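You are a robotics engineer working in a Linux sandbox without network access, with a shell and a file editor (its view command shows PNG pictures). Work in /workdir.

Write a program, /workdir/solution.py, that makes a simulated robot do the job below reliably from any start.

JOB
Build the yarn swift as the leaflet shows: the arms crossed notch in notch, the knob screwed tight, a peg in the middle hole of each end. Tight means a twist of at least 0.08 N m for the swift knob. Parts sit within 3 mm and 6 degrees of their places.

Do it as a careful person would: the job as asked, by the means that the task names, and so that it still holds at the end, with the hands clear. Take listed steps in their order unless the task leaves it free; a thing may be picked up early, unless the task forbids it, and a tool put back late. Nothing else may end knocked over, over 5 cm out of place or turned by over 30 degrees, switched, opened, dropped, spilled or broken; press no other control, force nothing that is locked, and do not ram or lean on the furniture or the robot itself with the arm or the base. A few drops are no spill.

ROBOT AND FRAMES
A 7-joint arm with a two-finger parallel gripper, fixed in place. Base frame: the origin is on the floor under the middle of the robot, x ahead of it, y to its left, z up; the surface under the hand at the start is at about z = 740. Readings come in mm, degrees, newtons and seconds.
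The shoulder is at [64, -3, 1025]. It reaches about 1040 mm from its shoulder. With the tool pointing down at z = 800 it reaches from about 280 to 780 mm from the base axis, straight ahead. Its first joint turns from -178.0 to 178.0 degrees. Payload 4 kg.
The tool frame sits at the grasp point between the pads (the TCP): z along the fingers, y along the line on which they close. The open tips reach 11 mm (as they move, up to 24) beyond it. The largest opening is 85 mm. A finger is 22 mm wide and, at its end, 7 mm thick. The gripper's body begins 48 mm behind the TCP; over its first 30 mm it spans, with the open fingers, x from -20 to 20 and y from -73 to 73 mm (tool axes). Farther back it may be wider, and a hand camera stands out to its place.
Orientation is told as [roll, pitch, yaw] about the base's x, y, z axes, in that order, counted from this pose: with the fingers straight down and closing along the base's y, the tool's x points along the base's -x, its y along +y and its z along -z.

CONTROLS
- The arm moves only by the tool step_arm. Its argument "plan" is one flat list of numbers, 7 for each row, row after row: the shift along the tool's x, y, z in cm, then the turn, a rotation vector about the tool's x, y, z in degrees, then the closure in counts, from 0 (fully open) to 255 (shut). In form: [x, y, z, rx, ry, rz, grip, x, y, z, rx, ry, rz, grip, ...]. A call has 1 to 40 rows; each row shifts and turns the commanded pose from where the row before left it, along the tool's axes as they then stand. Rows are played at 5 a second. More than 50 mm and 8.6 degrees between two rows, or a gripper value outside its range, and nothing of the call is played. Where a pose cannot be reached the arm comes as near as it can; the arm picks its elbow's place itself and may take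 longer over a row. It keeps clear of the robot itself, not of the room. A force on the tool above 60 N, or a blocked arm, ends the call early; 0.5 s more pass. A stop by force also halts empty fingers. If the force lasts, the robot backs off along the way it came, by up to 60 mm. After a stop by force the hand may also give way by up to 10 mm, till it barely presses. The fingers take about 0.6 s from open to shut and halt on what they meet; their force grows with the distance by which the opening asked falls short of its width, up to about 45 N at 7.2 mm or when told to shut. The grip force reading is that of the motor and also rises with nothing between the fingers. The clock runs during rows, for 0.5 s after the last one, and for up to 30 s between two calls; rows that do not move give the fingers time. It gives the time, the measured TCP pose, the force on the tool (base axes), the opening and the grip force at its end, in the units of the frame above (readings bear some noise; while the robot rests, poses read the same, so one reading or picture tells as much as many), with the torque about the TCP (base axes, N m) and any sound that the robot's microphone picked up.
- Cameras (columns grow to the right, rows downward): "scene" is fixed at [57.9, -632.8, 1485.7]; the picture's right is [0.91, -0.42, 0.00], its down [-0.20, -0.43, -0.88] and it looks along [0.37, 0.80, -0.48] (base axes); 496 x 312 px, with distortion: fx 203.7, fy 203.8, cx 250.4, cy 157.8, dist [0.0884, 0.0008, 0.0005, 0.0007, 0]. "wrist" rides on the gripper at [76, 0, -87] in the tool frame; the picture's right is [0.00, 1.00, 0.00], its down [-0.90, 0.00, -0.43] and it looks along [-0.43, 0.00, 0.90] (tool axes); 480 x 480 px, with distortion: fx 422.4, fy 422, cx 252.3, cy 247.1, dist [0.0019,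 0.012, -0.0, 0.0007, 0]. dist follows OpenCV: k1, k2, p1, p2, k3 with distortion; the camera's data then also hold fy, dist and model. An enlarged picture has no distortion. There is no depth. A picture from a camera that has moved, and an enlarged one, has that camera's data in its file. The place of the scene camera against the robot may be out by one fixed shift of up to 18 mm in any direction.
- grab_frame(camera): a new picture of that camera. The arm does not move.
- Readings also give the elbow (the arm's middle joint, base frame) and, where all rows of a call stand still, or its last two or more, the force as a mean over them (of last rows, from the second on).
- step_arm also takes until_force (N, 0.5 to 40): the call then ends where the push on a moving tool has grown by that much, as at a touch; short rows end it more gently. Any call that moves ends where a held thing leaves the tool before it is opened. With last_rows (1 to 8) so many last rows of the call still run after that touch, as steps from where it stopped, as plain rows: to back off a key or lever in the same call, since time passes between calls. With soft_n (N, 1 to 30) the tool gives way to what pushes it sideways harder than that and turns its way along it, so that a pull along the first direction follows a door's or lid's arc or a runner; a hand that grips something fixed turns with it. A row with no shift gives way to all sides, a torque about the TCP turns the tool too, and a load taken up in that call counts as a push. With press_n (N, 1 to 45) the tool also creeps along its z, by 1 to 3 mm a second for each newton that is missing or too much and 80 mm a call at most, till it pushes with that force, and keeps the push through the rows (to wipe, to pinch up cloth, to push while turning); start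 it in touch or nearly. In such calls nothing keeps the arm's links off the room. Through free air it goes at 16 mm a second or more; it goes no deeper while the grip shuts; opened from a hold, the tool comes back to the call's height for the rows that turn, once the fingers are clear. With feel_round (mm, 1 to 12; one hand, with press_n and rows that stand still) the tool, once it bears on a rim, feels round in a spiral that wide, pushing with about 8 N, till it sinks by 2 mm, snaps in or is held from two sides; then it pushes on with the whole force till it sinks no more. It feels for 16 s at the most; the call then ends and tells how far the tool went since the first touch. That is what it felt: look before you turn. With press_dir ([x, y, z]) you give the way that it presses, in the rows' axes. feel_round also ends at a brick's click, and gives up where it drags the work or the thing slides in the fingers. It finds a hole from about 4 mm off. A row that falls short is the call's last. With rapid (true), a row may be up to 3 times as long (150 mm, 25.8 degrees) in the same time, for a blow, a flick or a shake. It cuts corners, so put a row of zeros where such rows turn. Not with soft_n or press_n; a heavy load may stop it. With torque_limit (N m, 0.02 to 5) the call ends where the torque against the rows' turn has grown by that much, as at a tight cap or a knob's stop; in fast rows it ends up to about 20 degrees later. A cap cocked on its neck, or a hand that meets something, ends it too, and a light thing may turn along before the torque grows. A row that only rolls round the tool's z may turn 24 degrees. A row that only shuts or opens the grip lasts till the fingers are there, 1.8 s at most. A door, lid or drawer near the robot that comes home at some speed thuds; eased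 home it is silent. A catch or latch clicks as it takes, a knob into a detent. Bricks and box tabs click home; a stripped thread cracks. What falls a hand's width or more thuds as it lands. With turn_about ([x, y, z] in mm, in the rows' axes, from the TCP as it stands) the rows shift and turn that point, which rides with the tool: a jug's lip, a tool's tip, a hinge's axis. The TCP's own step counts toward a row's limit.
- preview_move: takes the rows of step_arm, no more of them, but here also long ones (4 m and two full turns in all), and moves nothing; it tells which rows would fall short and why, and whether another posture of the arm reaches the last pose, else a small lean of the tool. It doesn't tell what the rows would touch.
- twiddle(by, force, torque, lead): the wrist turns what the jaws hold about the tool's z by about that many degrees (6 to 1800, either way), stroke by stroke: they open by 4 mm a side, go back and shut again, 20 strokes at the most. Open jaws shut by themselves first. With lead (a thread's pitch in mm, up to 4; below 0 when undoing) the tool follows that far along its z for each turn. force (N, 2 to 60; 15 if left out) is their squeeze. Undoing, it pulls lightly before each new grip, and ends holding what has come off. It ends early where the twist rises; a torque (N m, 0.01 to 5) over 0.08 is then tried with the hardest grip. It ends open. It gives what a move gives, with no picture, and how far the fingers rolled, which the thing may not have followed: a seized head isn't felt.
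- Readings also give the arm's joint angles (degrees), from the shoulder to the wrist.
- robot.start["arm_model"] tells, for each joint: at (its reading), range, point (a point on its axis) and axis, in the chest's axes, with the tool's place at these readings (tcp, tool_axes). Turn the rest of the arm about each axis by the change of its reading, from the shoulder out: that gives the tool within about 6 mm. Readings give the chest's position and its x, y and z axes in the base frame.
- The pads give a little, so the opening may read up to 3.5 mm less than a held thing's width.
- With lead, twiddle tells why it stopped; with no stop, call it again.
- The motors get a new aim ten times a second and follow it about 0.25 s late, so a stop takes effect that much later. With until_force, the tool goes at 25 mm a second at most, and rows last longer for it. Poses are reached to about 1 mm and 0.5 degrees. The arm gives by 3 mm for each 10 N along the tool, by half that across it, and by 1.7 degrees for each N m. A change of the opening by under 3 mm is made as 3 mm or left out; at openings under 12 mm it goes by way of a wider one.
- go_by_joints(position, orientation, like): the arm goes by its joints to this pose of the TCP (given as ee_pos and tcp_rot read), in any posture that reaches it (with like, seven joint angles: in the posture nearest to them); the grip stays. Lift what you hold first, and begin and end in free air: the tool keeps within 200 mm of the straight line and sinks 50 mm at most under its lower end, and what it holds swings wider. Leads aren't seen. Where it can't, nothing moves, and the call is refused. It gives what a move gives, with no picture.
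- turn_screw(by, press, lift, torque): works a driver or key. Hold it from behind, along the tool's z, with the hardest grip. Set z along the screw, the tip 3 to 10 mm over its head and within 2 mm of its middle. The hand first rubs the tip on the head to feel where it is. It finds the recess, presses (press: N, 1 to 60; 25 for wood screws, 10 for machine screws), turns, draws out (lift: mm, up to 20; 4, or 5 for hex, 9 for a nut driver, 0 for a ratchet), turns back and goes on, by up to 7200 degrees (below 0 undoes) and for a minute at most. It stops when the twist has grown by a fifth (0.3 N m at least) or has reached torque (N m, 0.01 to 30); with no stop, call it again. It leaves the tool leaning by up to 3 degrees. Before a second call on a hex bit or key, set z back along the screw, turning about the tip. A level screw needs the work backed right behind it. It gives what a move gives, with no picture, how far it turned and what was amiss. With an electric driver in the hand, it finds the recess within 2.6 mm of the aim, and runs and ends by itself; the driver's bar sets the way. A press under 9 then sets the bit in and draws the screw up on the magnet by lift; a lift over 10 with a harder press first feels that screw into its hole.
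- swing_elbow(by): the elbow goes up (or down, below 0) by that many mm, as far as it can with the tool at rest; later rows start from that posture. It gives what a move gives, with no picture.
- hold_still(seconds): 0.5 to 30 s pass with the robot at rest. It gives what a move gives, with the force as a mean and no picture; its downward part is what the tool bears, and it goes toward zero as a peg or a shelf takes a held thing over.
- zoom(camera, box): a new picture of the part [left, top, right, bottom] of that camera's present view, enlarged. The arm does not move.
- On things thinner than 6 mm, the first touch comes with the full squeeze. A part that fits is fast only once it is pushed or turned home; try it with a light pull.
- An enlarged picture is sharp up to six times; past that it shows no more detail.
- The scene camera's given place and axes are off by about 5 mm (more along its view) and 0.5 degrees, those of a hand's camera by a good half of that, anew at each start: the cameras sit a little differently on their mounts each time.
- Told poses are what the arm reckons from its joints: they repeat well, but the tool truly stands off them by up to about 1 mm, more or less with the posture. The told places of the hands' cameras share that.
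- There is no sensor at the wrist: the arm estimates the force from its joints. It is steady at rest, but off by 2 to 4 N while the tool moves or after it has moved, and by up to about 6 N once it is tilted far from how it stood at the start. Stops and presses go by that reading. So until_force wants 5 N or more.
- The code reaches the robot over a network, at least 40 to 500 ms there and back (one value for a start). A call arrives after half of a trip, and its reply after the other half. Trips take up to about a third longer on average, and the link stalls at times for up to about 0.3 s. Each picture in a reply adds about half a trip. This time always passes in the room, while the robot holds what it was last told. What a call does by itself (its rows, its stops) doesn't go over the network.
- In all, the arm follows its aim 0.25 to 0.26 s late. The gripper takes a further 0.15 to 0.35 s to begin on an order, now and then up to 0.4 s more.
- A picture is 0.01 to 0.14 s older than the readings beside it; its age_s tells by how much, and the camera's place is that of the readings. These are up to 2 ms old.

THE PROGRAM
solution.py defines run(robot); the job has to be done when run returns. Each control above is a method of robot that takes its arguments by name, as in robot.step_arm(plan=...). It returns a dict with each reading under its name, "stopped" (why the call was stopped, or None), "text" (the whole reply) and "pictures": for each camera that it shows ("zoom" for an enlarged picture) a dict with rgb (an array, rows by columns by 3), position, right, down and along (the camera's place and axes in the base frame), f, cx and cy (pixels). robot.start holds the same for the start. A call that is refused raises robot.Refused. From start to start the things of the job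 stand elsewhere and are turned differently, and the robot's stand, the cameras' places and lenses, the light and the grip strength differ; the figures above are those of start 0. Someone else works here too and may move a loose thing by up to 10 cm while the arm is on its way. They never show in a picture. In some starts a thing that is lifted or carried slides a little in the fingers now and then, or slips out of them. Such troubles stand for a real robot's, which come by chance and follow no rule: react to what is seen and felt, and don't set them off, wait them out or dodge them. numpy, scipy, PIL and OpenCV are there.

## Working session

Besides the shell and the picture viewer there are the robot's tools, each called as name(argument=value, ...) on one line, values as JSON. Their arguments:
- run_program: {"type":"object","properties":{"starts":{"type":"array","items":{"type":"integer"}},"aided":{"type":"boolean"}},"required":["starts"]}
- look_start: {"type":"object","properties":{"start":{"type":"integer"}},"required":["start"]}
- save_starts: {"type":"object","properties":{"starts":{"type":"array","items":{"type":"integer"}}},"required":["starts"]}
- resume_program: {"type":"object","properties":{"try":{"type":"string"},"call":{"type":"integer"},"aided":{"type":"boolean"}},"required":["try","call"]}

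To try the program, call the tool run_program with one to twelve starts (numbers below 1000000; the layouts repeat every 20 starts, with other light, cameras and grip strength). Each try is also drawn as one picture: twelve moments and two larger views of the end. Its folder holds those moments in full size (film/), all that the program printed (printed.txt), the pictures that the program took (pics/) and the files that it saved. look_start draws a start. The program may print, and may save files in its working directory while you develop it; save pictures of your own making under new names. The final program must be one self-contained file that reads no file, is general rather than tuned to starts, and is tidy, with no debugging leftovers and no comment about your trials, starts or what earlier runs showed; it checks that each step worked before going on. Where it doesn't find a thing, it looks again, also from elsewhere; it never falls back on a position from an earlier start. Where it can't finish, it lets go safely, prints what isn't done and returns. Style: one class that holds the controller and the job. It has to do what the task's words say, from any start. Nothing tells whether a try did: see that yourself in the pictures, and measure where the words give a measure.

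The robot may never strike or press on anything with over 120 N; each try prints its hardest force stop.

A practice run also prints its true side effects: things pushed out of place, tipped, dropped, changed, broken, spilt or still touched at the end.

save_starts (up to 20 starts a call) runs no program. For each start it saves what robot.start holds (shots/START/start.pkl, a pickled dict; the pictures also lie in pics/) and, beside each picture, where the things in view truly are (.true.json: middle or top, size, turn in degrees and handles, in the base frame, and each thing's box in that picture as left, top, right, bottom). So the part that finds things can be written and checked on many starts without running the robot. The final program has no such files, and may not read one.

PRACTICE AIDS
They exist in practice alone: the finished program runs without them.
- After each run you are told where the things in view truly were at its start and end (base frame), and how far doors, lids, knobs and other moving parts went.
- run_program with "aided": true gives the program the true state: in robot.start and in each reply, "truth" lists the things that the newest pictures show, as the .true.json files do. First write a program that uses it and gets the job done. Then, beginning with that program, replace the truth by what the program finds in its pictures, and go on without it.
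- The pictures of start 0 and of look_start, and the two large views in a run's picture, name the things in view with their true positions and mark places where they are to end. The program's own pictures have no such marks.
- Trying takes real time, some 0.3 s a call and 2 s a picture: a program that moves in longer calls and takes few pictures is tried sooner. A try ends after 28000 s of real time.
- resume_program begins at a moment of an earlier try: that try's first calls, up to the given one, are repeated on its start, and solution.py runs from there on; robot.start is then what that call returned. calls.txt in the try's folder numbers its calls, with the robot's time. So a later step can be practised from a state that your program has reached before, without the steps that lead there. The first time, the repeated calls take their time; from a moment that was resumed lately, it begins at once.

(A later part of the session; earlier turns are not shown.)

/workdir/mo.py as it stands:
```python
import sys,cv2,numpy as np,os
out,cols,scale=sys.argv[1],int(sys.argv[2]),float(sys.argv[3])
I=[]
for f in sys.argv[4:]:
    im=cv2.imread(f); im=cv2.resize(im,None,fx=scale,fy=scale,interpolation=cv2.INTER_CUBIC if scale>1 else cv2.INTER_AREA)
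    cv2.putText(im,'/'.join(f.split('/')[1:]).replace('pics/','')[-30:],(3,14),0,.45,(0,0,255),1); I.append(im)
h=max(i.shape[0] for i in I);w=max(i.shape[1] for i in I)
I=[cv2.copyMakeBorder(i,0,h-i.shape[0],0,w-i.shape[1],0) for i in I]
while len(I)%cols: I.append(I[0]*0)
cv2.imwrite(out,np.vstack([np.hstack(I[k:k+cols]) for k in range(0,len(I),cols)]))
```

View /workdir/v/a.png

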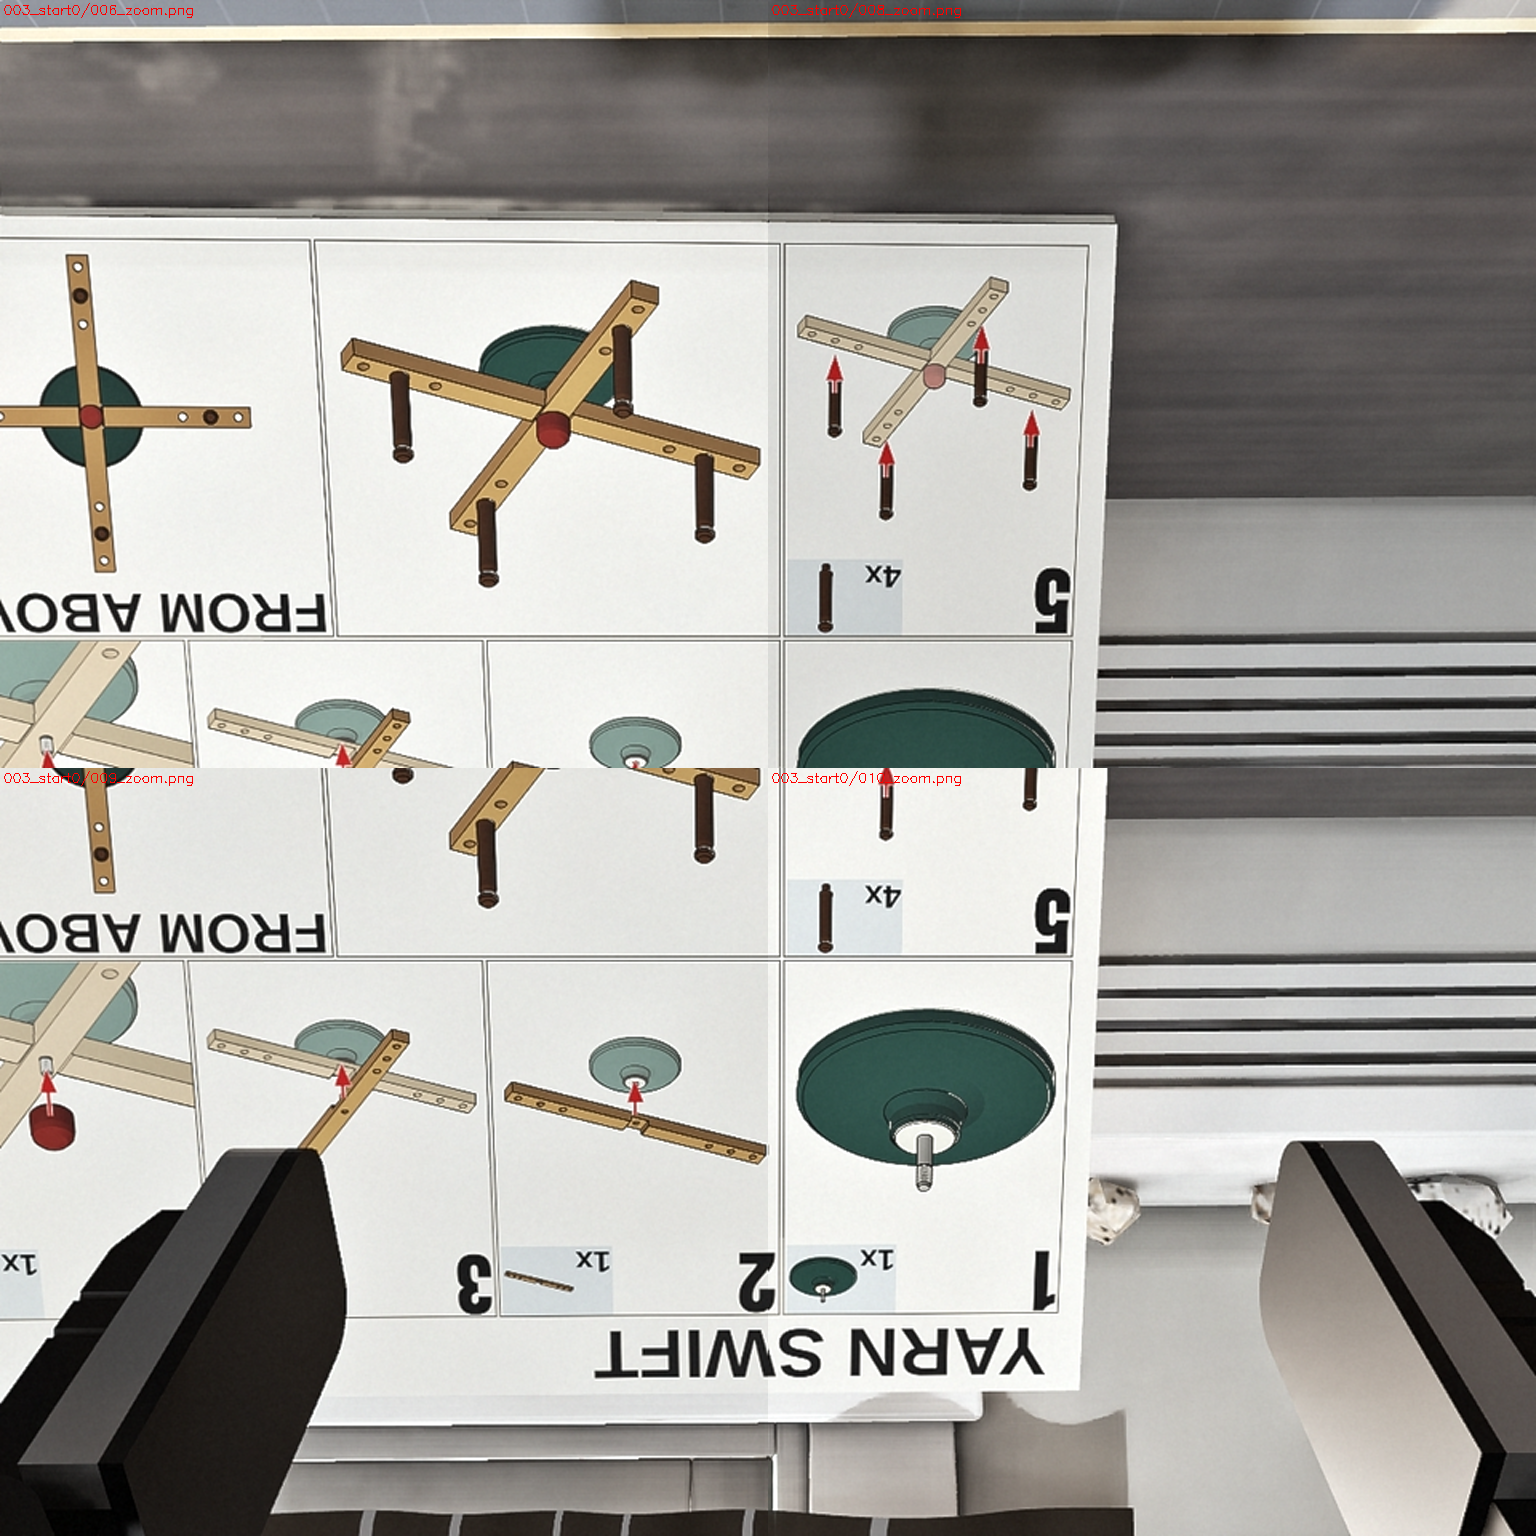

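View /workdir/v/b.png

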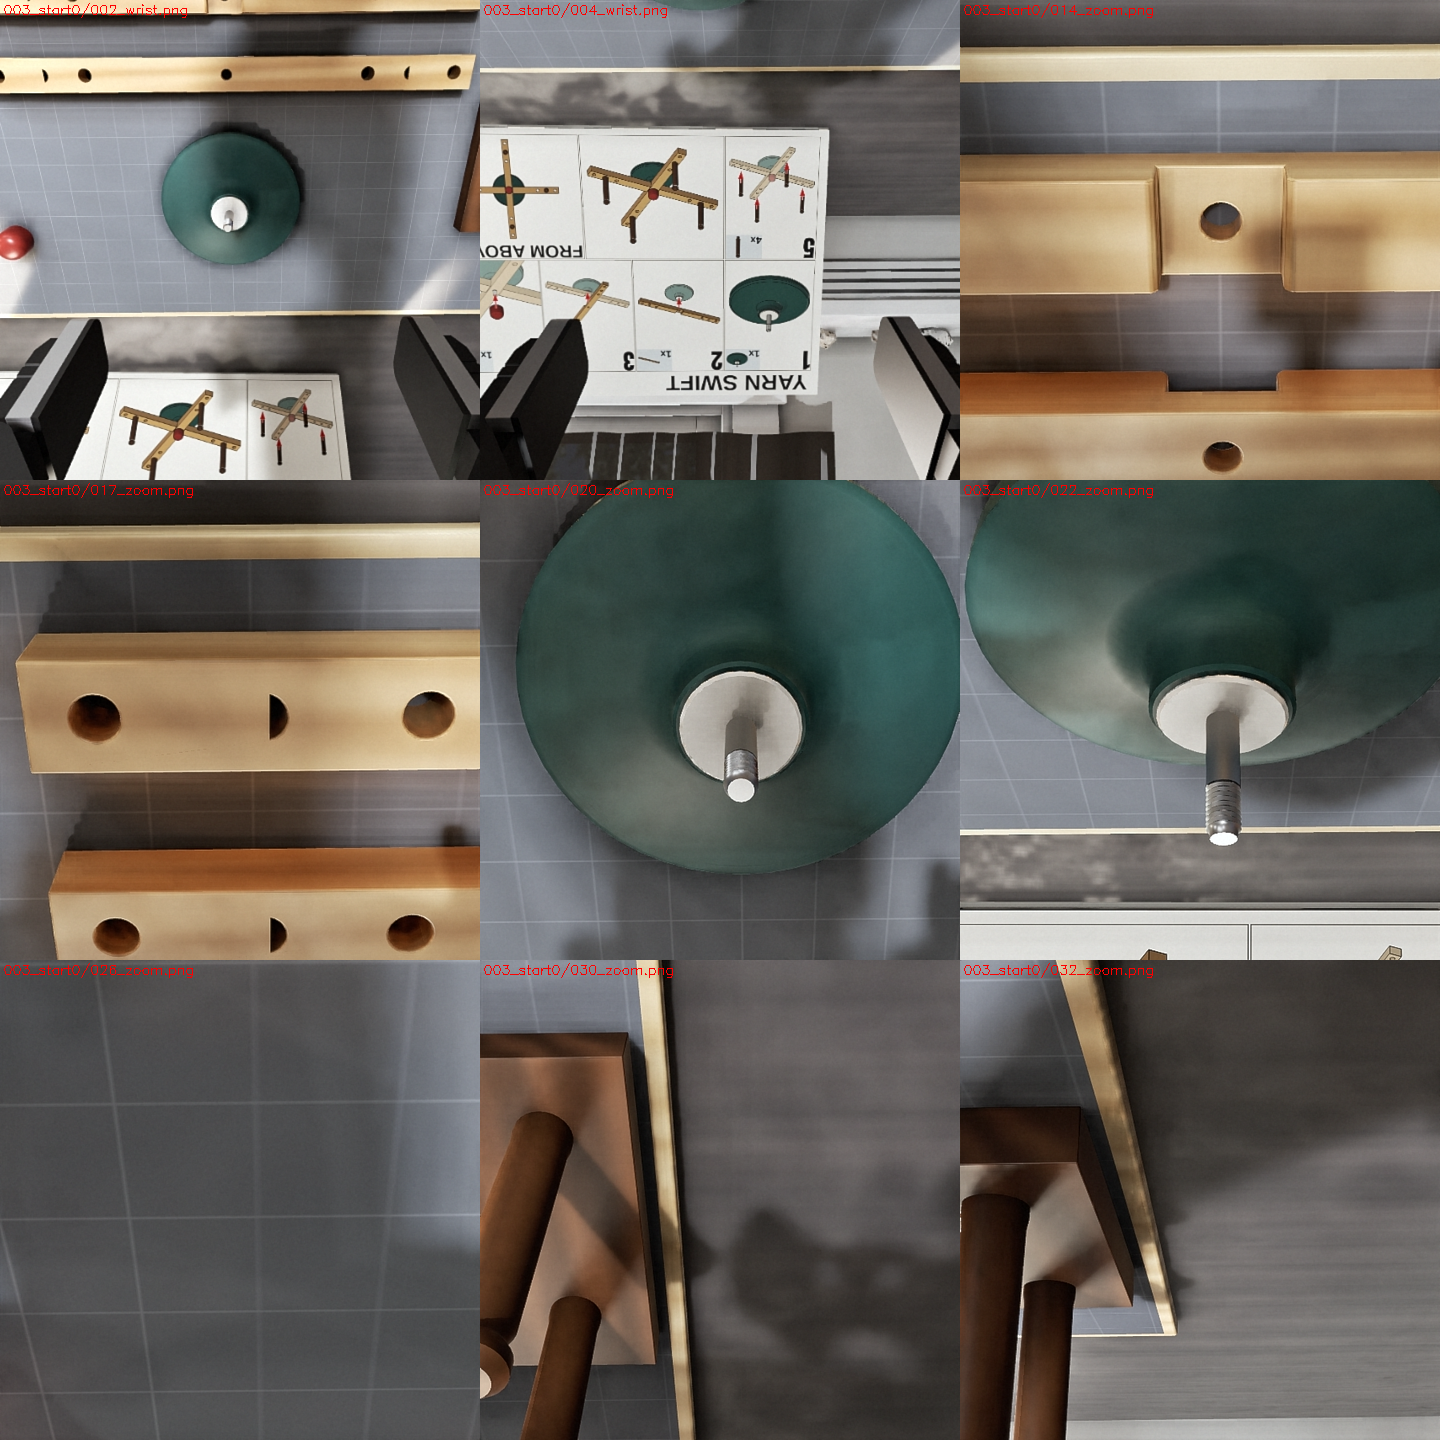

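View /workdir/runs/003_start0/film.png

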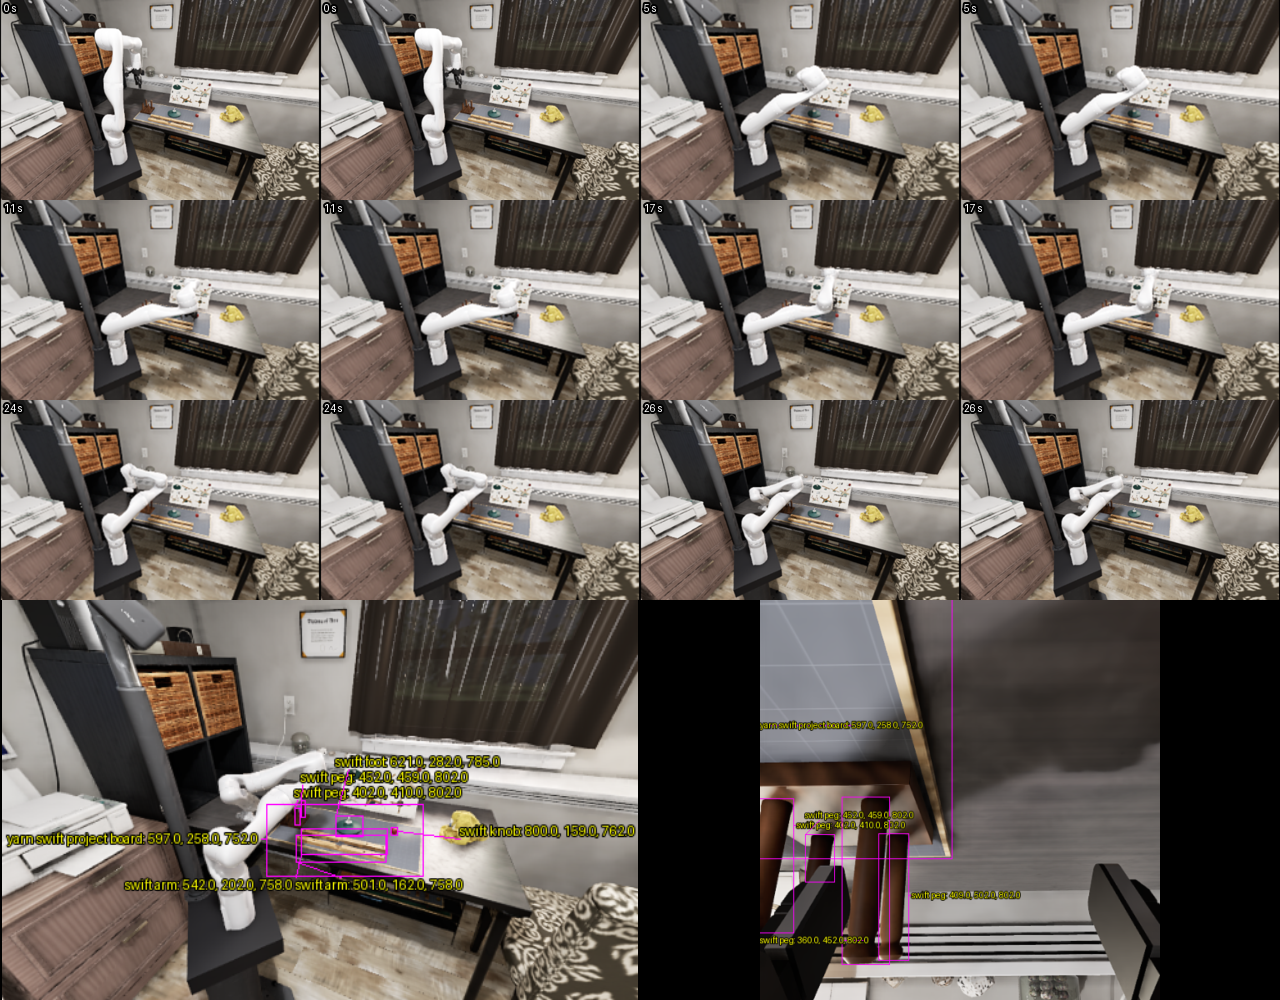

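```bash
cd /workdir; ls runs/003_start0/film; python3 - <<'E'
import pickle,numpy as np
from scipy.spatial.transform import Rotation as Rot
for i in range(20):
    d=pickle.load(open(f'shots/{i}/start.pkl','rb'))
    a=d['tcp_rot'];R=Rot.from_euler('xyz',a,degrees=True).as_matrix()@np.diag([-1,1,-1])
    w=d['pictures']['wrist']
    print(i,np.round(R.T@(w['position']-d['ee_pos']),1),np.round(R.T@w['along'],3),np.round(R.T@w['right'],3),w['f'],w['fy'],w['cx'],w['cy'],w['dist'], d['pictures']['scene']['f'],d['pictures']['scene']['dist'])
E
```

```text
00_0s.png
01_0s.png
02_5s.png
03_5s.png
04_11s.png
05_11s.png
06_17s.png
07_17s.png
08_24s.png
09_24s.png
10_26s.png
11_26s.png
0 [ 76.4   0.8 -86.4] [-0.43   0.001  0.903] [ 0.001  1.    -0.001] 422.4 422.0 252.3 247.1 [ 0.0019  0.012  -0.      0.0007  0.    ] 203.7 [0.0884 0.0008 0.0005 0.0007 0.    ]
1 [ 75.5   0.8 -86.4] [-0.43  -0.001  0.903] [0.001 1.    0.002] 422.4 422.0 252.3 247.1 [ 0.0019  0.012  -0.      0.0007  0.    ] 224.7 [0.0884 0.0008 0.0005 0.0007 0.    ]
2 [ 77.    1.1 -86.1] [-0.431  0.001  0.903] [ 0.001  1.    -0.001] 422.4 422.0 252.3 247.1 [ 0.0019  0.012  -0.      0.0007  0.    ] 176.7 [0.0884 0.0008 0.0005 0.0007 0.    ]
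3 [ 75.4  -0.9 -86.6] [-0.429 -0.001  0.903] [-0.002  1.     0.   ] 422.4 422.0 252.3 247.1 [ 0.0019  0.012  -0.      0.0007  0.    ] 217.8 [0.0884 0.0008 0.0005 0.0007 0.    ]
4 [ 75.5   1.2 -86.2] [-0.43   0.     0.903] [-0.001  1.    -0.001] 422.4 422.0 252.3 247.1 [ 0.0019  0.012  -0.      0.0007  0.    ] 243.3 [0.0884 0.0008 0.0005 0.0007 0.    ]
5 [ 77.6  -0.9 -86.6] [-0.431 -0.     0.903] [0.002 1.    0.001] 422.4 422.0 252.3 247.1 [ 0.0019  0.012  -0.      0.0007  0.    ] 198.8 [0.0884 0.0008 0.0005 0.0007 0.    ]
6 [ 77.    0.4 -86.7] [-0.431  0.     0.902] [-0.     1.    -0.001] 422.4 422.0 252.3 247.1 [ 0.0019  0.012  -0.      0.0007  0.    ] 252.4 [0.0884 0.0008 0.0005 0.0007 0.    ]
7 [ 76.2   1.5 -86.3] [-0.43  -0.001  0.903] [-0.001  1.     0.001] 422.4 422.0 252.3 247.1 [ 0.0019  0.012  -0.      0.0007  0.    ] 184.4 [0.0884 0.0008 0.0005 0.0007 0.    ]
8 [ 76.   -1.  -86.4] [-0.429  0.     0.903] [0.001 1.    0.   ] 422.4 422.0 252.3 247.1 [ 0.0019  0.012  -0.      0.0007  0.    ] 219.2 [0.0884 0.0008 0.0005 0.0007 0.    ]
9 [ 77.   -0.8 -86.3] [-0.43   0.001  0.903] [ 0.002  1.    -0.   ] 422.4 422.0 252.3 247.1 [ 0.0019  0.012  -0.      0.0007  0.    ] 215.5 [0.0884 0.0008 0.0005 0.0007 0.    ]
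10 [ 77.4  -0.5 -86.2] [-0.432  0.     0.902] [ 0.  1. -0.] 422.4 422.0 252.3 247.1 [ 0.0019  0.012  -0.      0.0007  0.    ] 219.0 [0.0884 0.0008 0.0005 0.0007 0.    ]
11 [ 75.9   0.7 -86.4] [-0.431  0.002  0.903] [ 0.002  1.    -0.001] 422.4 422.0 252.3 247.1 [ 0.0019  0.012  -0.      0.0007  0.    ] 247.2 [0.0884 0.0008 0.0005 0.0007 0.    ]
12 [ 76.3  -1.  -86.5] [-0.429  0.001  0.904] [ 0.001  1.    -0.001] 422.4 422.0 252.3 247.1 [ 0.0019  0.012  -0.      0.0007  0.    ] 230.1 [0.0884 0.0008 0.0005 0.0007 0.    ]
13 [ 75.6  -1.3 -86.4] [-0.43  -0.001  0.903] [-0.001  1.     0.   ] 422.4 422.0 252.3 247.1 [ 0.0019  0.012  -0.      0.0007  0.    ] 193.9 [0.0884 0.0008 0.0005 0.0007 0.    ]
14 [ 75.5  -0.5 -86.5] [-0.43   0.     0.903] [-0.001  1.    -0.   ] 422.4 422.0 252.3 247.1 [ 0.0019  0.012  -0.      0.0007  0.    ] 176.0 [0.0884 0.0008 0.0005 0.0007 0.    ]
15 [ 76.5  -1.2 -86.5] [-0.43   0.001  0.903] [ 0.002  1.    -0.001] 422.4 422.0 252.3 247.1 [ 0.0019  0.012  -0.      0.0007  0.    ] 205.0 [0.0884 0.0008 0.0005 0.0007 0.    ]
16 [ 76.7  -0.9 -86.6] [-0.431  0.     0.902] [-0.  1. -0.] 422.4 422.0 252.3 247.1 [ 0.0019  0.012  -0.      0.0007  0.    ] 224.5 [0.0884 0.0008 0.0005 0.0007 0.    ]
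17 [ 75.5  -1.  -86.4] [-0.43  -0.001  0.903] [-0.002  1.     0.   ] 422.4 422.0 252.3 247.1 [ 0.0019  0.012  -0.      0.0007  0.    ] 203.4 [0.0884 0.0008 0.0005 0.0007 0.    ]
18 [ 75.4   0.3 -86.6] [-0.429  0.001  0.903] [-0.001  1.    -0.001] 422.4 422.0 252.3 247.1 [ 0.0019  0.012  -0.      0.0007  0.    ] 250.4 [0.0884 0.0008 0.0005 0.0007 0.    ]
19 [ 76.5  -0.9 -86.3] [-0.43   0.     0.903] [0.001 1.    0.   ] 422.4 422.0 252.3 247.1 [ 0.0019  0.012  -0.      0.0007  0.    ] 225.3 [0.0884 0.0008 0.0005 0.0007 0.    ]
```

```bash
cd /workdir; cat > base.py <<'E'
import numpy as np, cv2, pickle
from scipy.spatial.transform import Rotation as Rot
from scipy.optimize import least_squares
np.set_printoptions(precision=2,suppress=True,linewidth=200)
R0=np.diag([-1.,1,-1])
def rot(yaw,pitch=0,roll=0): return Rot.from_euler('xyz',[roll,pitch,yaw],degrees=True).as_matrix()@R0
def rpy(R): return Rot.from_matrix(R@R0).as_euler('xyz',degrees=True)
class B:
    def __init__(s,robot,model=None):
        s.r=robot; s.take(robot.start); s.g=0; s.cp=s.p.copy(); s.cR=s.R.copy(); s.n=0; s.log=[]
        s.m=robot.start.get('arm_model',model); s.chest=np.array(robot.start['chest position'])
    def fk(s,q):
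        m=s.m;p=np.array(m['tcp'],float);R=np.array(m['tool_axes'],float).T
        for k in range(6,-1,-1):
            a=np.array(m['axis'][k]);a=a/np.linalg.norm(a)
            T=Rot.from_rotvec(a*np.radians(q[k]-m['at'][k])).as_matrix();o=np.array(m['point'][k])
            p=o+T@(p-o);R=T@R
        return p+s.chest,R
    def ik(s,p,R):
        w=p-310*R[:,2];az=np.degrees(np.arctan2(w[1],w[0]-60))
        j7=(180-az+rpy(R)[2]+180)%360-180
        def f(q):
            a,b=s.fk(q); return np.r_[a-p,300*Rot.from_matrix(b.T@R).as_rotvec(),q[2]*.5]
        r=least_squares(f,[az,40,0,70,0,70,j7]); return r.x,np.linalg.norm(r.fun)
    def take(s,d):
        s.d=d
        if 'ee_pos' in d:
            s.p=np.array(d['ee_pos'],float); a=d['tcp_rot']; s.R=rot(a[2],a[1],a[0])
        return d
    def show(s,tag):
        d=s.d
        print(tag,'->',d['ee_pos'],d['tcp_rot'],'F',d['ft_force'],'T',d['wrist_torque'],'w',d['grip_width'],d['grasp_force'],'t',d['clock'],'q',d['joint angles'],d['stopped'],{k:v for k,v in d.items() if k not in ('stopped', 'text', 'clock', 'ee_pos', 'tcp_rot', 'ft_force', 'wrist_torque', 'grip_width', 'grasp_force', 'joint angles', 'elbow', "joints allow a turn about the tool's z of", 'chest position', 'chest axes', 'truth', 'pictures')})
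    def rows(s,p,R,step=40,dstep=8,g=None,hold=0):
        g=s.g if g is None else g
        rv=Rot.from_matrix(s.cR.T@R).as_rotvec()
        n=int(max(1,np.ceil(np.linalg.norm(p-s.cp)/step),np.ceil(np.degrees(np.linalg.norm(rv))/dstep)))
        out=[];Rk=s.cR.copy()
        for k in range(n):
            out+=list(Rk.T@(p-s.cp)/n/10)+list(np.degrees(rv)/n)+[g]
            Rk=Rk@Rot.from_rotvec(rv/n).as_matrix()
        for k in range(hold): out+=[0]*6+[g]
        return [float(x) for x in out]
    def sync(s): s.cp=s.p.copy(); s.cR=s.R.copy()
    def go(s,p,R=None,step=40,dstep=8,g=None,hold=0,**kw):
        p=np.array(p,float); R=s.cR if R is None else R
        d=s.take(s.r.step_arm(plan=s.rows(p,R,step,dstep,g,hold),**kw))
        if g is not None: s.g=g
        s.cp=p;s.cR=R
        if d['stopped'] or 'press_n' in kw or np.linalg.norm(s.p-p)>15: s.sync()
        s.show('go %s'%p)
        return d
    def fine(s,p,R=None,n=3):
        R=s.cR if R is None else R
        s.go(p,R,hold=2)
        for k in range(n):
            e=p-s.p
            if np.linalg.norm(e)<.25: break
            s.go(s.cp+e,hold=2)
    def grip(s,g): return s.go(s.cp,g=g)
    def jump(s,p,R):
        p=np.array(p,float);q,e=s.ik(p,R)
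        d=s.take(s.r.go_by_joints(position=[float(x) for x in p],orientation=[float(x) for x in rpy(R)],like=[float(x) for x in q]))
        s.cp=p;s.cR=R; s.show('jump %s %s %.1f'%(p,q,e)); return d
    def pic(s,box=None,cam='wrist',tag=''):
        d=s.r.grab_frame(camera=cam) if box is None else s.r.zoom(camera=cam,box=box)
        p=list(d['pictures'].values())[0]; p=dict(p,p=s.p.copy(),R=s.R.copy(),truth=d.get('truth'),tag=tag,w=s.d['grip_width'],q=s.d['joint angles'])
        s.log.append(p); pickle.dump(s.log,open('log.pkl','wb')); return p
    def truth(s,names=('arm','peg','knob','foot')):
        for t in s.d.get('truth') or []:
            if any(n in t['name'] for n in names): print('    ',t['name'],t['centre'],t['yaw'],t['tilt'],t['foot_top_z'])
E
cat base.py > solution.py; cat >> solution.py <<'E'
def run(robot):
    b=B(robot)
    c=np.array([597,258.]); u=np.array([1,-1])/2**.5; v=np.array([1,1])/2**.5
    def P(a,bb,z): return np.array([*(c+a*u+bb*v),z])
    d=b.jump(P(0,-60,1080),rot(-135)); print(d['text'])
    b.pic()
    b.jump(P(0,-110,900),rot(-135)); b.pic()
    b.go(b.cp,hold=3)
    for k in range(4): b.go(b.cp+[.3,0,0],hold=1)
    for k in range(4): b.go(b.cp-[.3,0,0],hold=1)
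    for k in range(2): b.go(b.cp+[0,.3,0],hold=1)
    for k in range(2): b.go(b.cp-[0,0,.3],hold=1)
    for yaw in (-45,-135,-225):
        b.go(P(0,-107,860),rot(yaw),hold=2); b.pic(); b.pic([120,120,360,360])
    for yaw in (-225,-135,-45):
        b.go(P(150,-107,850),rot(yaw),hold=2); b.pic(); b.pic([120,120,360,360])
    for yaw in (-45,-135,-225):
        b.go(P(0,35,880),rot(yaw),hold=2); b.pic(); b.pic([170,170,330,330])
    b.jump(P(-275,5,930),rot(-135))
    for yaw in (-135,-45,-225+40):
        b.go(P(-275,5,930),rot(yaw),hold=2); b.pic()
    b.jump(P(-245,-30,900),rot(-45)); b.pic();b.pic([140,100,380,340])
    b.jump(P(214,74,860),rot(-170,25)); b.pic();b.pic([140,100,380,340])
    b.jump(P(214,74,830),rot(-45+10,-35)); b.pic();b.pic([140,100,380,340])
E
```

```text
(no output)
```

run_program(starts=[0], aided=true)

```text
start 0: the program ran to its end; ended at 87 s after 60 calls; force stops 0; side effects: none; picture: runs/004_start0/film.png
truly, at the start (base frame, mm): swift arm middle [501.0, 162.0, 758.0], turned -45.0 degrees; swift arm middle [542.0, 202.0, 758.0], turned -45.0 degrees; swift peg middle [402.0, 410.0, 802.0], turned -45.0 degrees; swift peg middle [360.0, 452.0, 802.0], turned -45.0 degrees; swift peg middle [452.0, 459.0, 802.0], turned -45.0 degrees; swift peg middle [409.0, 502.0, 802.0], turned -45.0 degrees; swift knob middle [800.0, 159.0, 762.0], turned -144.0 degrees; yarn swift project board middle [597.0, 258.0, 752.0], turned -45.0 degrees
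truly, at the end (base frame, mm): swift arm middle [501.0, 162.0, 758.0], turned -45.0 degrees; swift arm middle [542.0, 202.0, 758.0], turned -45.0 degrees; swift peg middle [402.0, 410.0, 802.0], turned -45.0 degrees; swift peg middle [360.0, 452.0, 802.0], turned -45.0 degrees; swift peg middle [452.0, 459.0, 802.0], turned -45.0 degrees; swift peg middle [409.0, 502.0, 802.0], turned -45.0 degrees; swift knob middle [800.0, 159.0, 762.0], turned -144.0 degrees; swift foot middle [621.0, 282.0, 785.0], turned -45.0 degrees; yarn swift project board middle [597.0, 258.0, 752.0], turned -45.0 degrees; yarn swift leaflet middle [907.0, 441.0, 873.0], turned -46.0 degrees; yellow rainbow t-shirt middle [1091.0, 32.0, 773.0], its own corners (two of the hem, then the upper outer ends) [[1047.0, -16.0, 741.0], [1088.0, 22.0, 741.0], [1180.0, -17.0, 741.0], [995.0, 47.0, 746.0]], the middle of its top edge [1154.0, 87.0, 742.0], 20% lying open
4, 37.3] None {'mean force': [0.57, -0.88, -0.27]}
go [627.41  76.27 850.  ] -> [627.7, 76.1, 850.1] [-0.1, 0.1, -45.1] F [0.0, 0.0, 0.3] T [-0.25, -0.14, 0.03] w 85.2 0.0 t 43.3 q [-3.9, 48.2, -22.1, 73.8, 18.5, 61.7, 114.5] None {'mean force': [0.02, -0.13, -0.08]}
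go [621.75 282.75 880.  ] -> [621.6, 283.3, 879.4] [-0.1, 0.1, -45.1] F [-0.4, -0.3, -0.1] T [-0.13, -0.09, 0.01] w 85.2 0.1 t 45.9 q [17.9, 53.7, -21.6, 55.5, 17.9, 73.7, 98.5] None {'mean force': [-0.3, 0.42, 0.16]}
go [621.75 282.75 880.  ] -> [621.8, 282.6, 879.9] [0.0, 0.0, -135.0] F [1.2, -0.5, -0.3] T [-0.18, 0.21, 0.15] w 85.2 0.1 t 49.6 q [25.6, 51.7, -2.3, 56.3, 1.9, 72.1, 17.4] None {'mean force': [1.1, -0.34, -0.09]}
go [621.75 282.75 880.  ] -> [621.8, 282.6, 879.8] [-0.1, -0.2, 135.2] F [0.3, -1.0, -0.1] T [0.01, -0.07, 0.12] w 85.2 0.0 t 53.4 q [34.4, 52.1, 18.9, 56.9, -15.7, 73.2, -62.6] None {'mean force': [0.1, -0.97, -0.28]}
jump [406.08 455.99 930.  ] [52.65 40.9   0.   68.29  0.   70.8  -7.65] 0.0 -> [405.6, 456.2, 930.1] [0.1, -0.2, -134.9] F [-0.8, -0.4, -0.8] T [0.12, -0.23, -0.02] w 85.2 0.0 t 57.4 q [51.6, 41.1, -2.2, 68.0, 1.6, 71.1, -8.8] None {}
go [406.08 455.99 930.  ] -> [405.9, 456.1, 930.3] [0.1, -0.1, -135.0] F [-0.6, -0.6, -0.8] T [0.14, -0.21, -0.02] w 85.2 0.1 t 58.6 q [51.6, 41.1, -2.2, 68.0, 1.6, 71.1, -8.8] None {'mean force': [-0.71, -0.53, -0.72]}
go [406.08 455.99 930.  ] -> [405.9, 456.3, 930.5] [0.2, 0.1, -45.0] F [0.2, 0.5, 0.9] T [-0.02, 0.18, -0.03] w 85.2 0.1 t 62.2 q [41.4, 42.9, -22.8, 67.9, 16.0, 71.9, 71.5] None {'mean force': [-0.01, 0.33, 0.86]}
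go [406.08 455.99 930.  ] -> [405.9, 456.0, 930.6] [0.1, 0.1, 175.0] F [0.0, -0.9, 0.1] T [0.0, 0.14, -0.13] w 85.2 0.0 t 67.0 q [57.8, 40.9, 10.0, 68.5, -6.8, 71.2, -53.1] None {'mean force': [-0.06, -0.79, 0.04]}
jump [402.55 410.03 900.  ] [49.97 37.67 -0.   80.49  0.   61.83 85.03] 0.0 -> [402.3, 409.7, 900.3] [-0.1, 0.0, -45.1] F [1.8, 0.7, 1.0] T [-0.06, 0.05, 0.12] w 85.2 0.0 t 74.8 q [48.7, 37.8, -2.3, 80.3, 1.6, 62.0, 83.7] None {}
jump [800.65 159.01 860.  ] [12.42 54.14 -0.   60.44  1.57 40.44 -3.4 ] 0.0 -> [801.0, 158.9, 860.6] [0.0, 25.2, -170.0] F [-0.2, -2.1, 0.0] T [0.06, -0.16, 0.32] w 85.2 0.0 t 80.4 q [12.8, 54.0, 0.9, 60.7, 0.4, 40.1, -2.7] None {}
jump [800.65 159.01 830.  ] [23.55 61.46 -0.   55.42 39.42 50.4  99.1 ] 0.0 -> [800.7, 159.1, 830.4] [0.2, -34.7, -35.4] F [-0.5, -1.5, 0.6] T [0.09, -0.2, 0.29] w 85.2 0.0 t 86.7 q [23.1, 61.5, -0.9, 55.2, 39.9, 50.8, 98.8] None {}
```

```bash
cd /workdir; cut -c1-220 runs/004_start0/printed.txt | head -42; ls runs/004_start0; P=runs/004_start0/pics; python3 mo.py v/a.png 5 0.8 $(ls $P/*.png | tail -n +3)
```

```text
jump [ 554.57  215.57 1080.  ] [23.4  32.38  0.   55.91  0.   91.7  21.61] 0.0 -> [554.5, 215.6, 1080.4] [0.0, 0.0, -135.0] F [-0.5, -0.7, 0.3] T [0.16, 0.17, 0.05] w 85.2 0.0 t 6.0 q [23.3, 32.4, -0.3, 55.8, 0.1, 91.8, 
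clock: 6.0
ee_pos: [554.5, 215.6, 1080.4]
tcp_rot: [0.0, 0.0, -135.0]
ft_force: [-0.5, -0.7, 0.3]
wrist_torque: [0.16, 0.17, 0.05]
grip_width: 85.2
grasp_force: 0.0
joint angles: [23.3, 32.4, -0.3, 55.8, 0.1, 91.8, 21.5]
elbow: [269.2, 84.2, 1380.0]
chest position: [-0.1, 0.1, 1024.8]
chest axes: [[1.0, 0.0, 0.0], [0.0, 1.0, 0.0], [0.0, 0.0, 1.0]]
jump [519.22 180.22 900.  ] [21.26 32.84 -0.   89.65  0.   57.51 23.74] 0.0 -> [519.6, 180.2, 900.1] [0.0, 0.0, -134.9] F [0.5, 0.4, 0.8] T [-0.09, 0.09, 0.31] w 85.2 0.0 t 8.7 q [20.5, 32.9, -1.2, 89.5, 0.8, 57.5, 23.2]
go [519.22 180.22 900.  ] -> [519.6, 180.2, 900.0] [0.0, 0.0, -134.9] F [0.5, 0.3, 0.7] T [-0.08, 0.09, 0.31] w 85.2 0.0 t 10.3 q [20.5, 32.9, -1.2, 89.6, 0.8, 57.5, 23.2] None {'mean force': [0.51, 0.31, 0.77]}
go [519.52 180.22 900.  ] -> [519.6, 180.2, 900.0] [0.0, 0.0, -134.9] F [0.5, 0.4, 0.8] T [-0.1, 0.1, 0.31] w 85.2 0.1 t 11.4 q [20.5, 32.9, -1.2, 89.6, 0.8, 57.5, 23.2] None {}
go [519.82 180.22 900.  ] -> [519.6, 180.2, 900.0] [0.0, 0.0, -134.9] F [0.4, 0.3, 0.8] T [-0.08, 0.07, 0.31] w 85.2 0.0 t 12.4 q [20.5, 32.9, -1.2, 89.5, 0.8, 57.5, 23.2] None {}
go [520.12 180.22 900.  ] -> [519.6, 180.2, 900.0] [0.0, 0.0, -134.9] F [0.7, 0.5, 0.8] T [-0.11, 0.12, 0.31] w 85.2 0.0 t 13.4 q [20.5, 32.9, -1.2, 89.6, 0.8, 57.5, 23.2] None {}
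go [520.42 180.22 900.  ] -> [519.6, 180.2, 900.0] [0.0, 0.0, -134.9] F [0.6, 0.0, 0.8] T [-0.05, 0.1, 0.3] w 85.2 0.0 t 14.4 q [20.5, 32.9, -1.2, 89.6, 0.8, 57.5, 23.2] None {}
go [520.12 180.22 900.  ] -> [519.6, 180.2, 900.0] [0.0, 0.0, -134.9] F [0.4, 0.2, 0.8] T [-0.06, 0.08, 0.3] w 85.2 0.2 t 15.4 q [20.5, 32.9, -1.2, 89.5, 0.8, 57.5, 23.2] None {}
go [519.82 180.22 900.  ] -> [519.6, 180.2, 900.0] [0.0, 0.0, -134.9] F [0.5, 0.2, 0.9] T [-0.07, 0.09, 0.31] w 85.2 0.0 t 16.4 q [20.5, 32.9, -1.2, 89.6, 0.8, 57.5, 23.2] None {}
go [519.52 180.22 900.  ] -> [519.6, 180.2, 900.0] [0.0, 0.0, -134.9] F [0.6, 0.2, 0.8] T [-0.07, 0.11, 0.31] w 85.2 0.0 t 17.4 q [20.5, 32.9, -1.2, 89.5, 0.8, 57.5, 23.2] None {}
go [519.22 180.22 900.  ] -> [519.6, 180.2, 900.0] [0.0, 0.0, -134.9] F [0.5, 0.4, 0.8] T [-0.1, 0.09, 0.31] w 85.2 0.1 t 18.5 q [20.5, 32.9, -1.2, 89.5, 0.8, 57.5, 23.2] None {}
go [519.22 180.52 900.  ] -> [519.6, 180.2, 900.0] [0.0, 0.0, -134.9] F [0.4, 0.4, 0.9] T [-0.09, 0.08, 0.31] w 85.2 0.1 t 19.5 q [20.5, 32.9, -1.2, 89.6, 0.8, 57.5, 23.2] None {}
go [519.22 180.82 900.  ] -> [518.9, 180.6, 900.2] [0.0, 0.0, -134.9] F [0.6, 0.2, 0.5] T [-0.07, 0.1, 0.12] w 85.2 0.1 t 20.5 q [20.6, 32.8, -1.2, 89.7, 0.8, 57.5, 23.1] None {}
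go [519.22 180.82 899.7 ] -> [518.9, 180.6, 900.1] [0.0, 0.0, -134.9] F [0.7, 0.1, 0.6] T [-0.07, 0.11, 0.12] w 85.2 0.0 t 21.5 q [20.6, 32.8, -1.2, 89.7, 0.8, 57.5, 23.1] None {}
go [519.22 180.82 899.4 ] -> [518.9, 180.6, 900.1] [0.0, 0.0, -134.9] F [0.6, 0.1, 0.5] T [-0.06, 0.1, 0.12] w 85.2 0.0 t 22.5 q [20.6, 32.8, -1.2, 89.7, 0.8, 57.5, 23.1] None {}
go [521.34 182.34 860.  ] -> [521.3, 182.0, 859.7] [-0.1, 0.2, -44.9] F [-0.9, 0.3, -0.2] T [-0.09, -0.23, 0.2] w 85.2 0.0 t 25.9 q [5.9, 39.2, -25.0, 91.1, 19.0, 54.0, 97.9] None {'mean force': [-0.78, 0.22, 0.04]}
go [521.34 182.34 860.  ] -> [521.1, 182.3, 860.1] [-0.1, 0.1, -134.8] F [0.6, 0.3, 0.2] T [-0.22, 0.19, 0.01] w 85.2 0.0 t 29.7 q [21.1, 36.2, -0.4, 92.0, 0.1, 51.7, 23.7] None {'mean force': [0.55, 0.08, 0.07]}
go [521.34 182.34 860.  ] -> [522.0, 182.4, 860.0] [0.0, -0.1, 134.9] F [0.2, 1.1, -0.4] T [-0.31, 0.01, 0.08] w 85.2 0.1 t 33.5 q [36.7, 37.7, 24.6, 92.4, -18.5, 54.0, -50.7] None {'mean force': [0.13, 1.09, -0.47]}
go [627.41  76.27 850.  ] -> [627.3, 75.6, 849.6] [0.0, -0.2, 135.0] F [0.6, 0.9, 0.2] T [-0.34, 0.14, -0.14] w 85.2 0.1 t 35.7 q [19.6, 46.9, 23.3, 75.2, -19.3, 61.8, -38.8] None {'mean force': [1.0, 0.05, 0.37]}
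go [627.41  76.27 850.  ] -> [627.7, 76.1, 850.0] [0.2, 0.1, -135.0] F [0.8, -0.9, -0.1] T [0.02, 0.17, -0.04] w 85.2 0.0 t 39.5 q [7.5, 45.7, -0.1, 74.8, 0.2, 59.4, 37.3] None {'mean force': [0.57, -0.88, -0.27]}
go [627.41  76.27 850.  ] -> [627.7, 76.1, 850.1] [-0.1, 0.1, -45.1] F [0.0, 0.0, 0.3] T [-0.25, -0.14, 0.03] w 85.2 0.0 t 43.3 q [-3.9, 48.2, -22.1, 73.8, 18.5, 61.7, 114.5] None {'mean force': [0.02, -0.13, -0.08]}
go [621.75 282.75 880.  ] -> [621.6, 283.3, 879.4] [-0.1, 0.1, -45.1] F [-0.4, -0.3, -0.1] T [-0.13, -0.09, 0.01] w 85.2 0.1 t 45.9 q [17.9, 53.7, -21.6, 55.5, 17.9, 73.7, 98.5] None {'mean force': [-0.3, 0.42, 0.16]}
go [621.75 282.75 880.  ] -> [621.8, 282.6, 879.9] [0.0, 0.0, -135.0] F [1.2, -0.5, -0.3] T [-0.18, 0.21, 0.15] w 85.2 0.1 t 49.6 q [25.6, 51.7, -2.3, 56.3, 1.9, 72.1, 17.4] None {'mean force': [1.1, -0.34, -0.09]}
go [621.75 282.75 880.  ] -> [621.8, 282.6, 879.8] [-0.1, -0.2, 135.2] F [0.3, -1.0, -0.1] T [0.01, -0.07, 0.12] w 85.2 0.0 t 53.4 q [34.4, 52.1, 18.9, 56.9, -15.7, 73.2, -62.6] None {'mean force': [0.1, -0.97, -0.28]}
jump [406.08 455.99 930.  ] [52.65 40.9   0.   68.29  0.   70.8  -7.65] 0.0 -> [405.6, 456.2, 930.1] [0.1, -0.2, -134.9] F [-0.8, -0.4, -0.8] T [0.12, -0.23, -0.02] w 85.2 0.0 t 57.4 q [51.6, 41.1, -2.2, 68.0, 1.6, 71.1,
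go [406.08 455.99 930.  ] -> [405.9, 456.1, 930.3] [0.1, -0.1, -135.0] F [-0.6, -0.6, -0.8] T [0.14, -0.21, -0.02] w 85.2 0.1 t 58.6 q [51.6, 41.1, -2.2, 68.0, 1.6, 71.1, -8.8] None {'mean force': [-0.71, -0.53, -0.72]}
go [406.08 455.99 930.  ] -> [405.9, 456.3, 930.5] [0.2, 0.1, -45.0] F [0.2, 0.5, 0.9] T [-0.02, 0.18, -0.03] w 85.2 0.1 t 62.2 q [41.4, 42.9, -22.8, 67.9, 16.0, 71.9, 71.5] None {'mean force': [-0.01, 0.33, 0.86]}
go [406.08 455.99 930.  ] -> [405.9, 456.0, 930.6] [0.1, 0.1, 175.0] F [0.0, -0.9, 0.1] T [0.0, 0.14, -0.13] w 85.2 0.0 t 67.0 q [57.8, 40.9, 10.0, 68.5, -6.8, 71.2, -53.1] None {'mean force': [-0.06, -0.79, 0.04]}
jump [402.55 410.03 900.  ] [49.97 37.67 -0.   80.49  0.   61.83 85.03] 0.0 -> [402.3, 409.7, 900.3] [-0.1, 0.0, -45.1] F [1.8, 0.7, 1.0] T [-0.06, 0.05, 0.12] w 85.2 0.0 t 74.8 q [48.7, 37.8, -2.3, 80.3, 1.6, 62.0, 83.7
jump [800.65 159.01 860.  ] [12.42 54.14 -0.   60.44  1.57 40.44 -3.4 ] 0.0 -> [801.0, 158.9, 860.6] [0.0, 25.2, -170.0] F [-0.2, -2.1, 0.0] T [0.06, -0.16, 0.32] w 85.2 0.0 t 80.4 q [12.8, 54.0, 0.9, 60.7, 0.4, 40.1, -2
jump [800.65 159.01 830.  ] [23.55 61.46 -0.   55.42 39.42 50.4  99.1 ] 0.0 -> [800.7, 159.1, 830.4] [0.2, -34.7, -35.4] F [-0.5, -1.5, 0.6] T [0.09, -0.2, 0.29] w 85.2 0.0 t 86.7 q [23.1, 61.5, -0.9, 55.2, 39.9, 50.8, 9
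calls.txt
film
film.png
log.pkl
pics
printed.txt
solution.py
```

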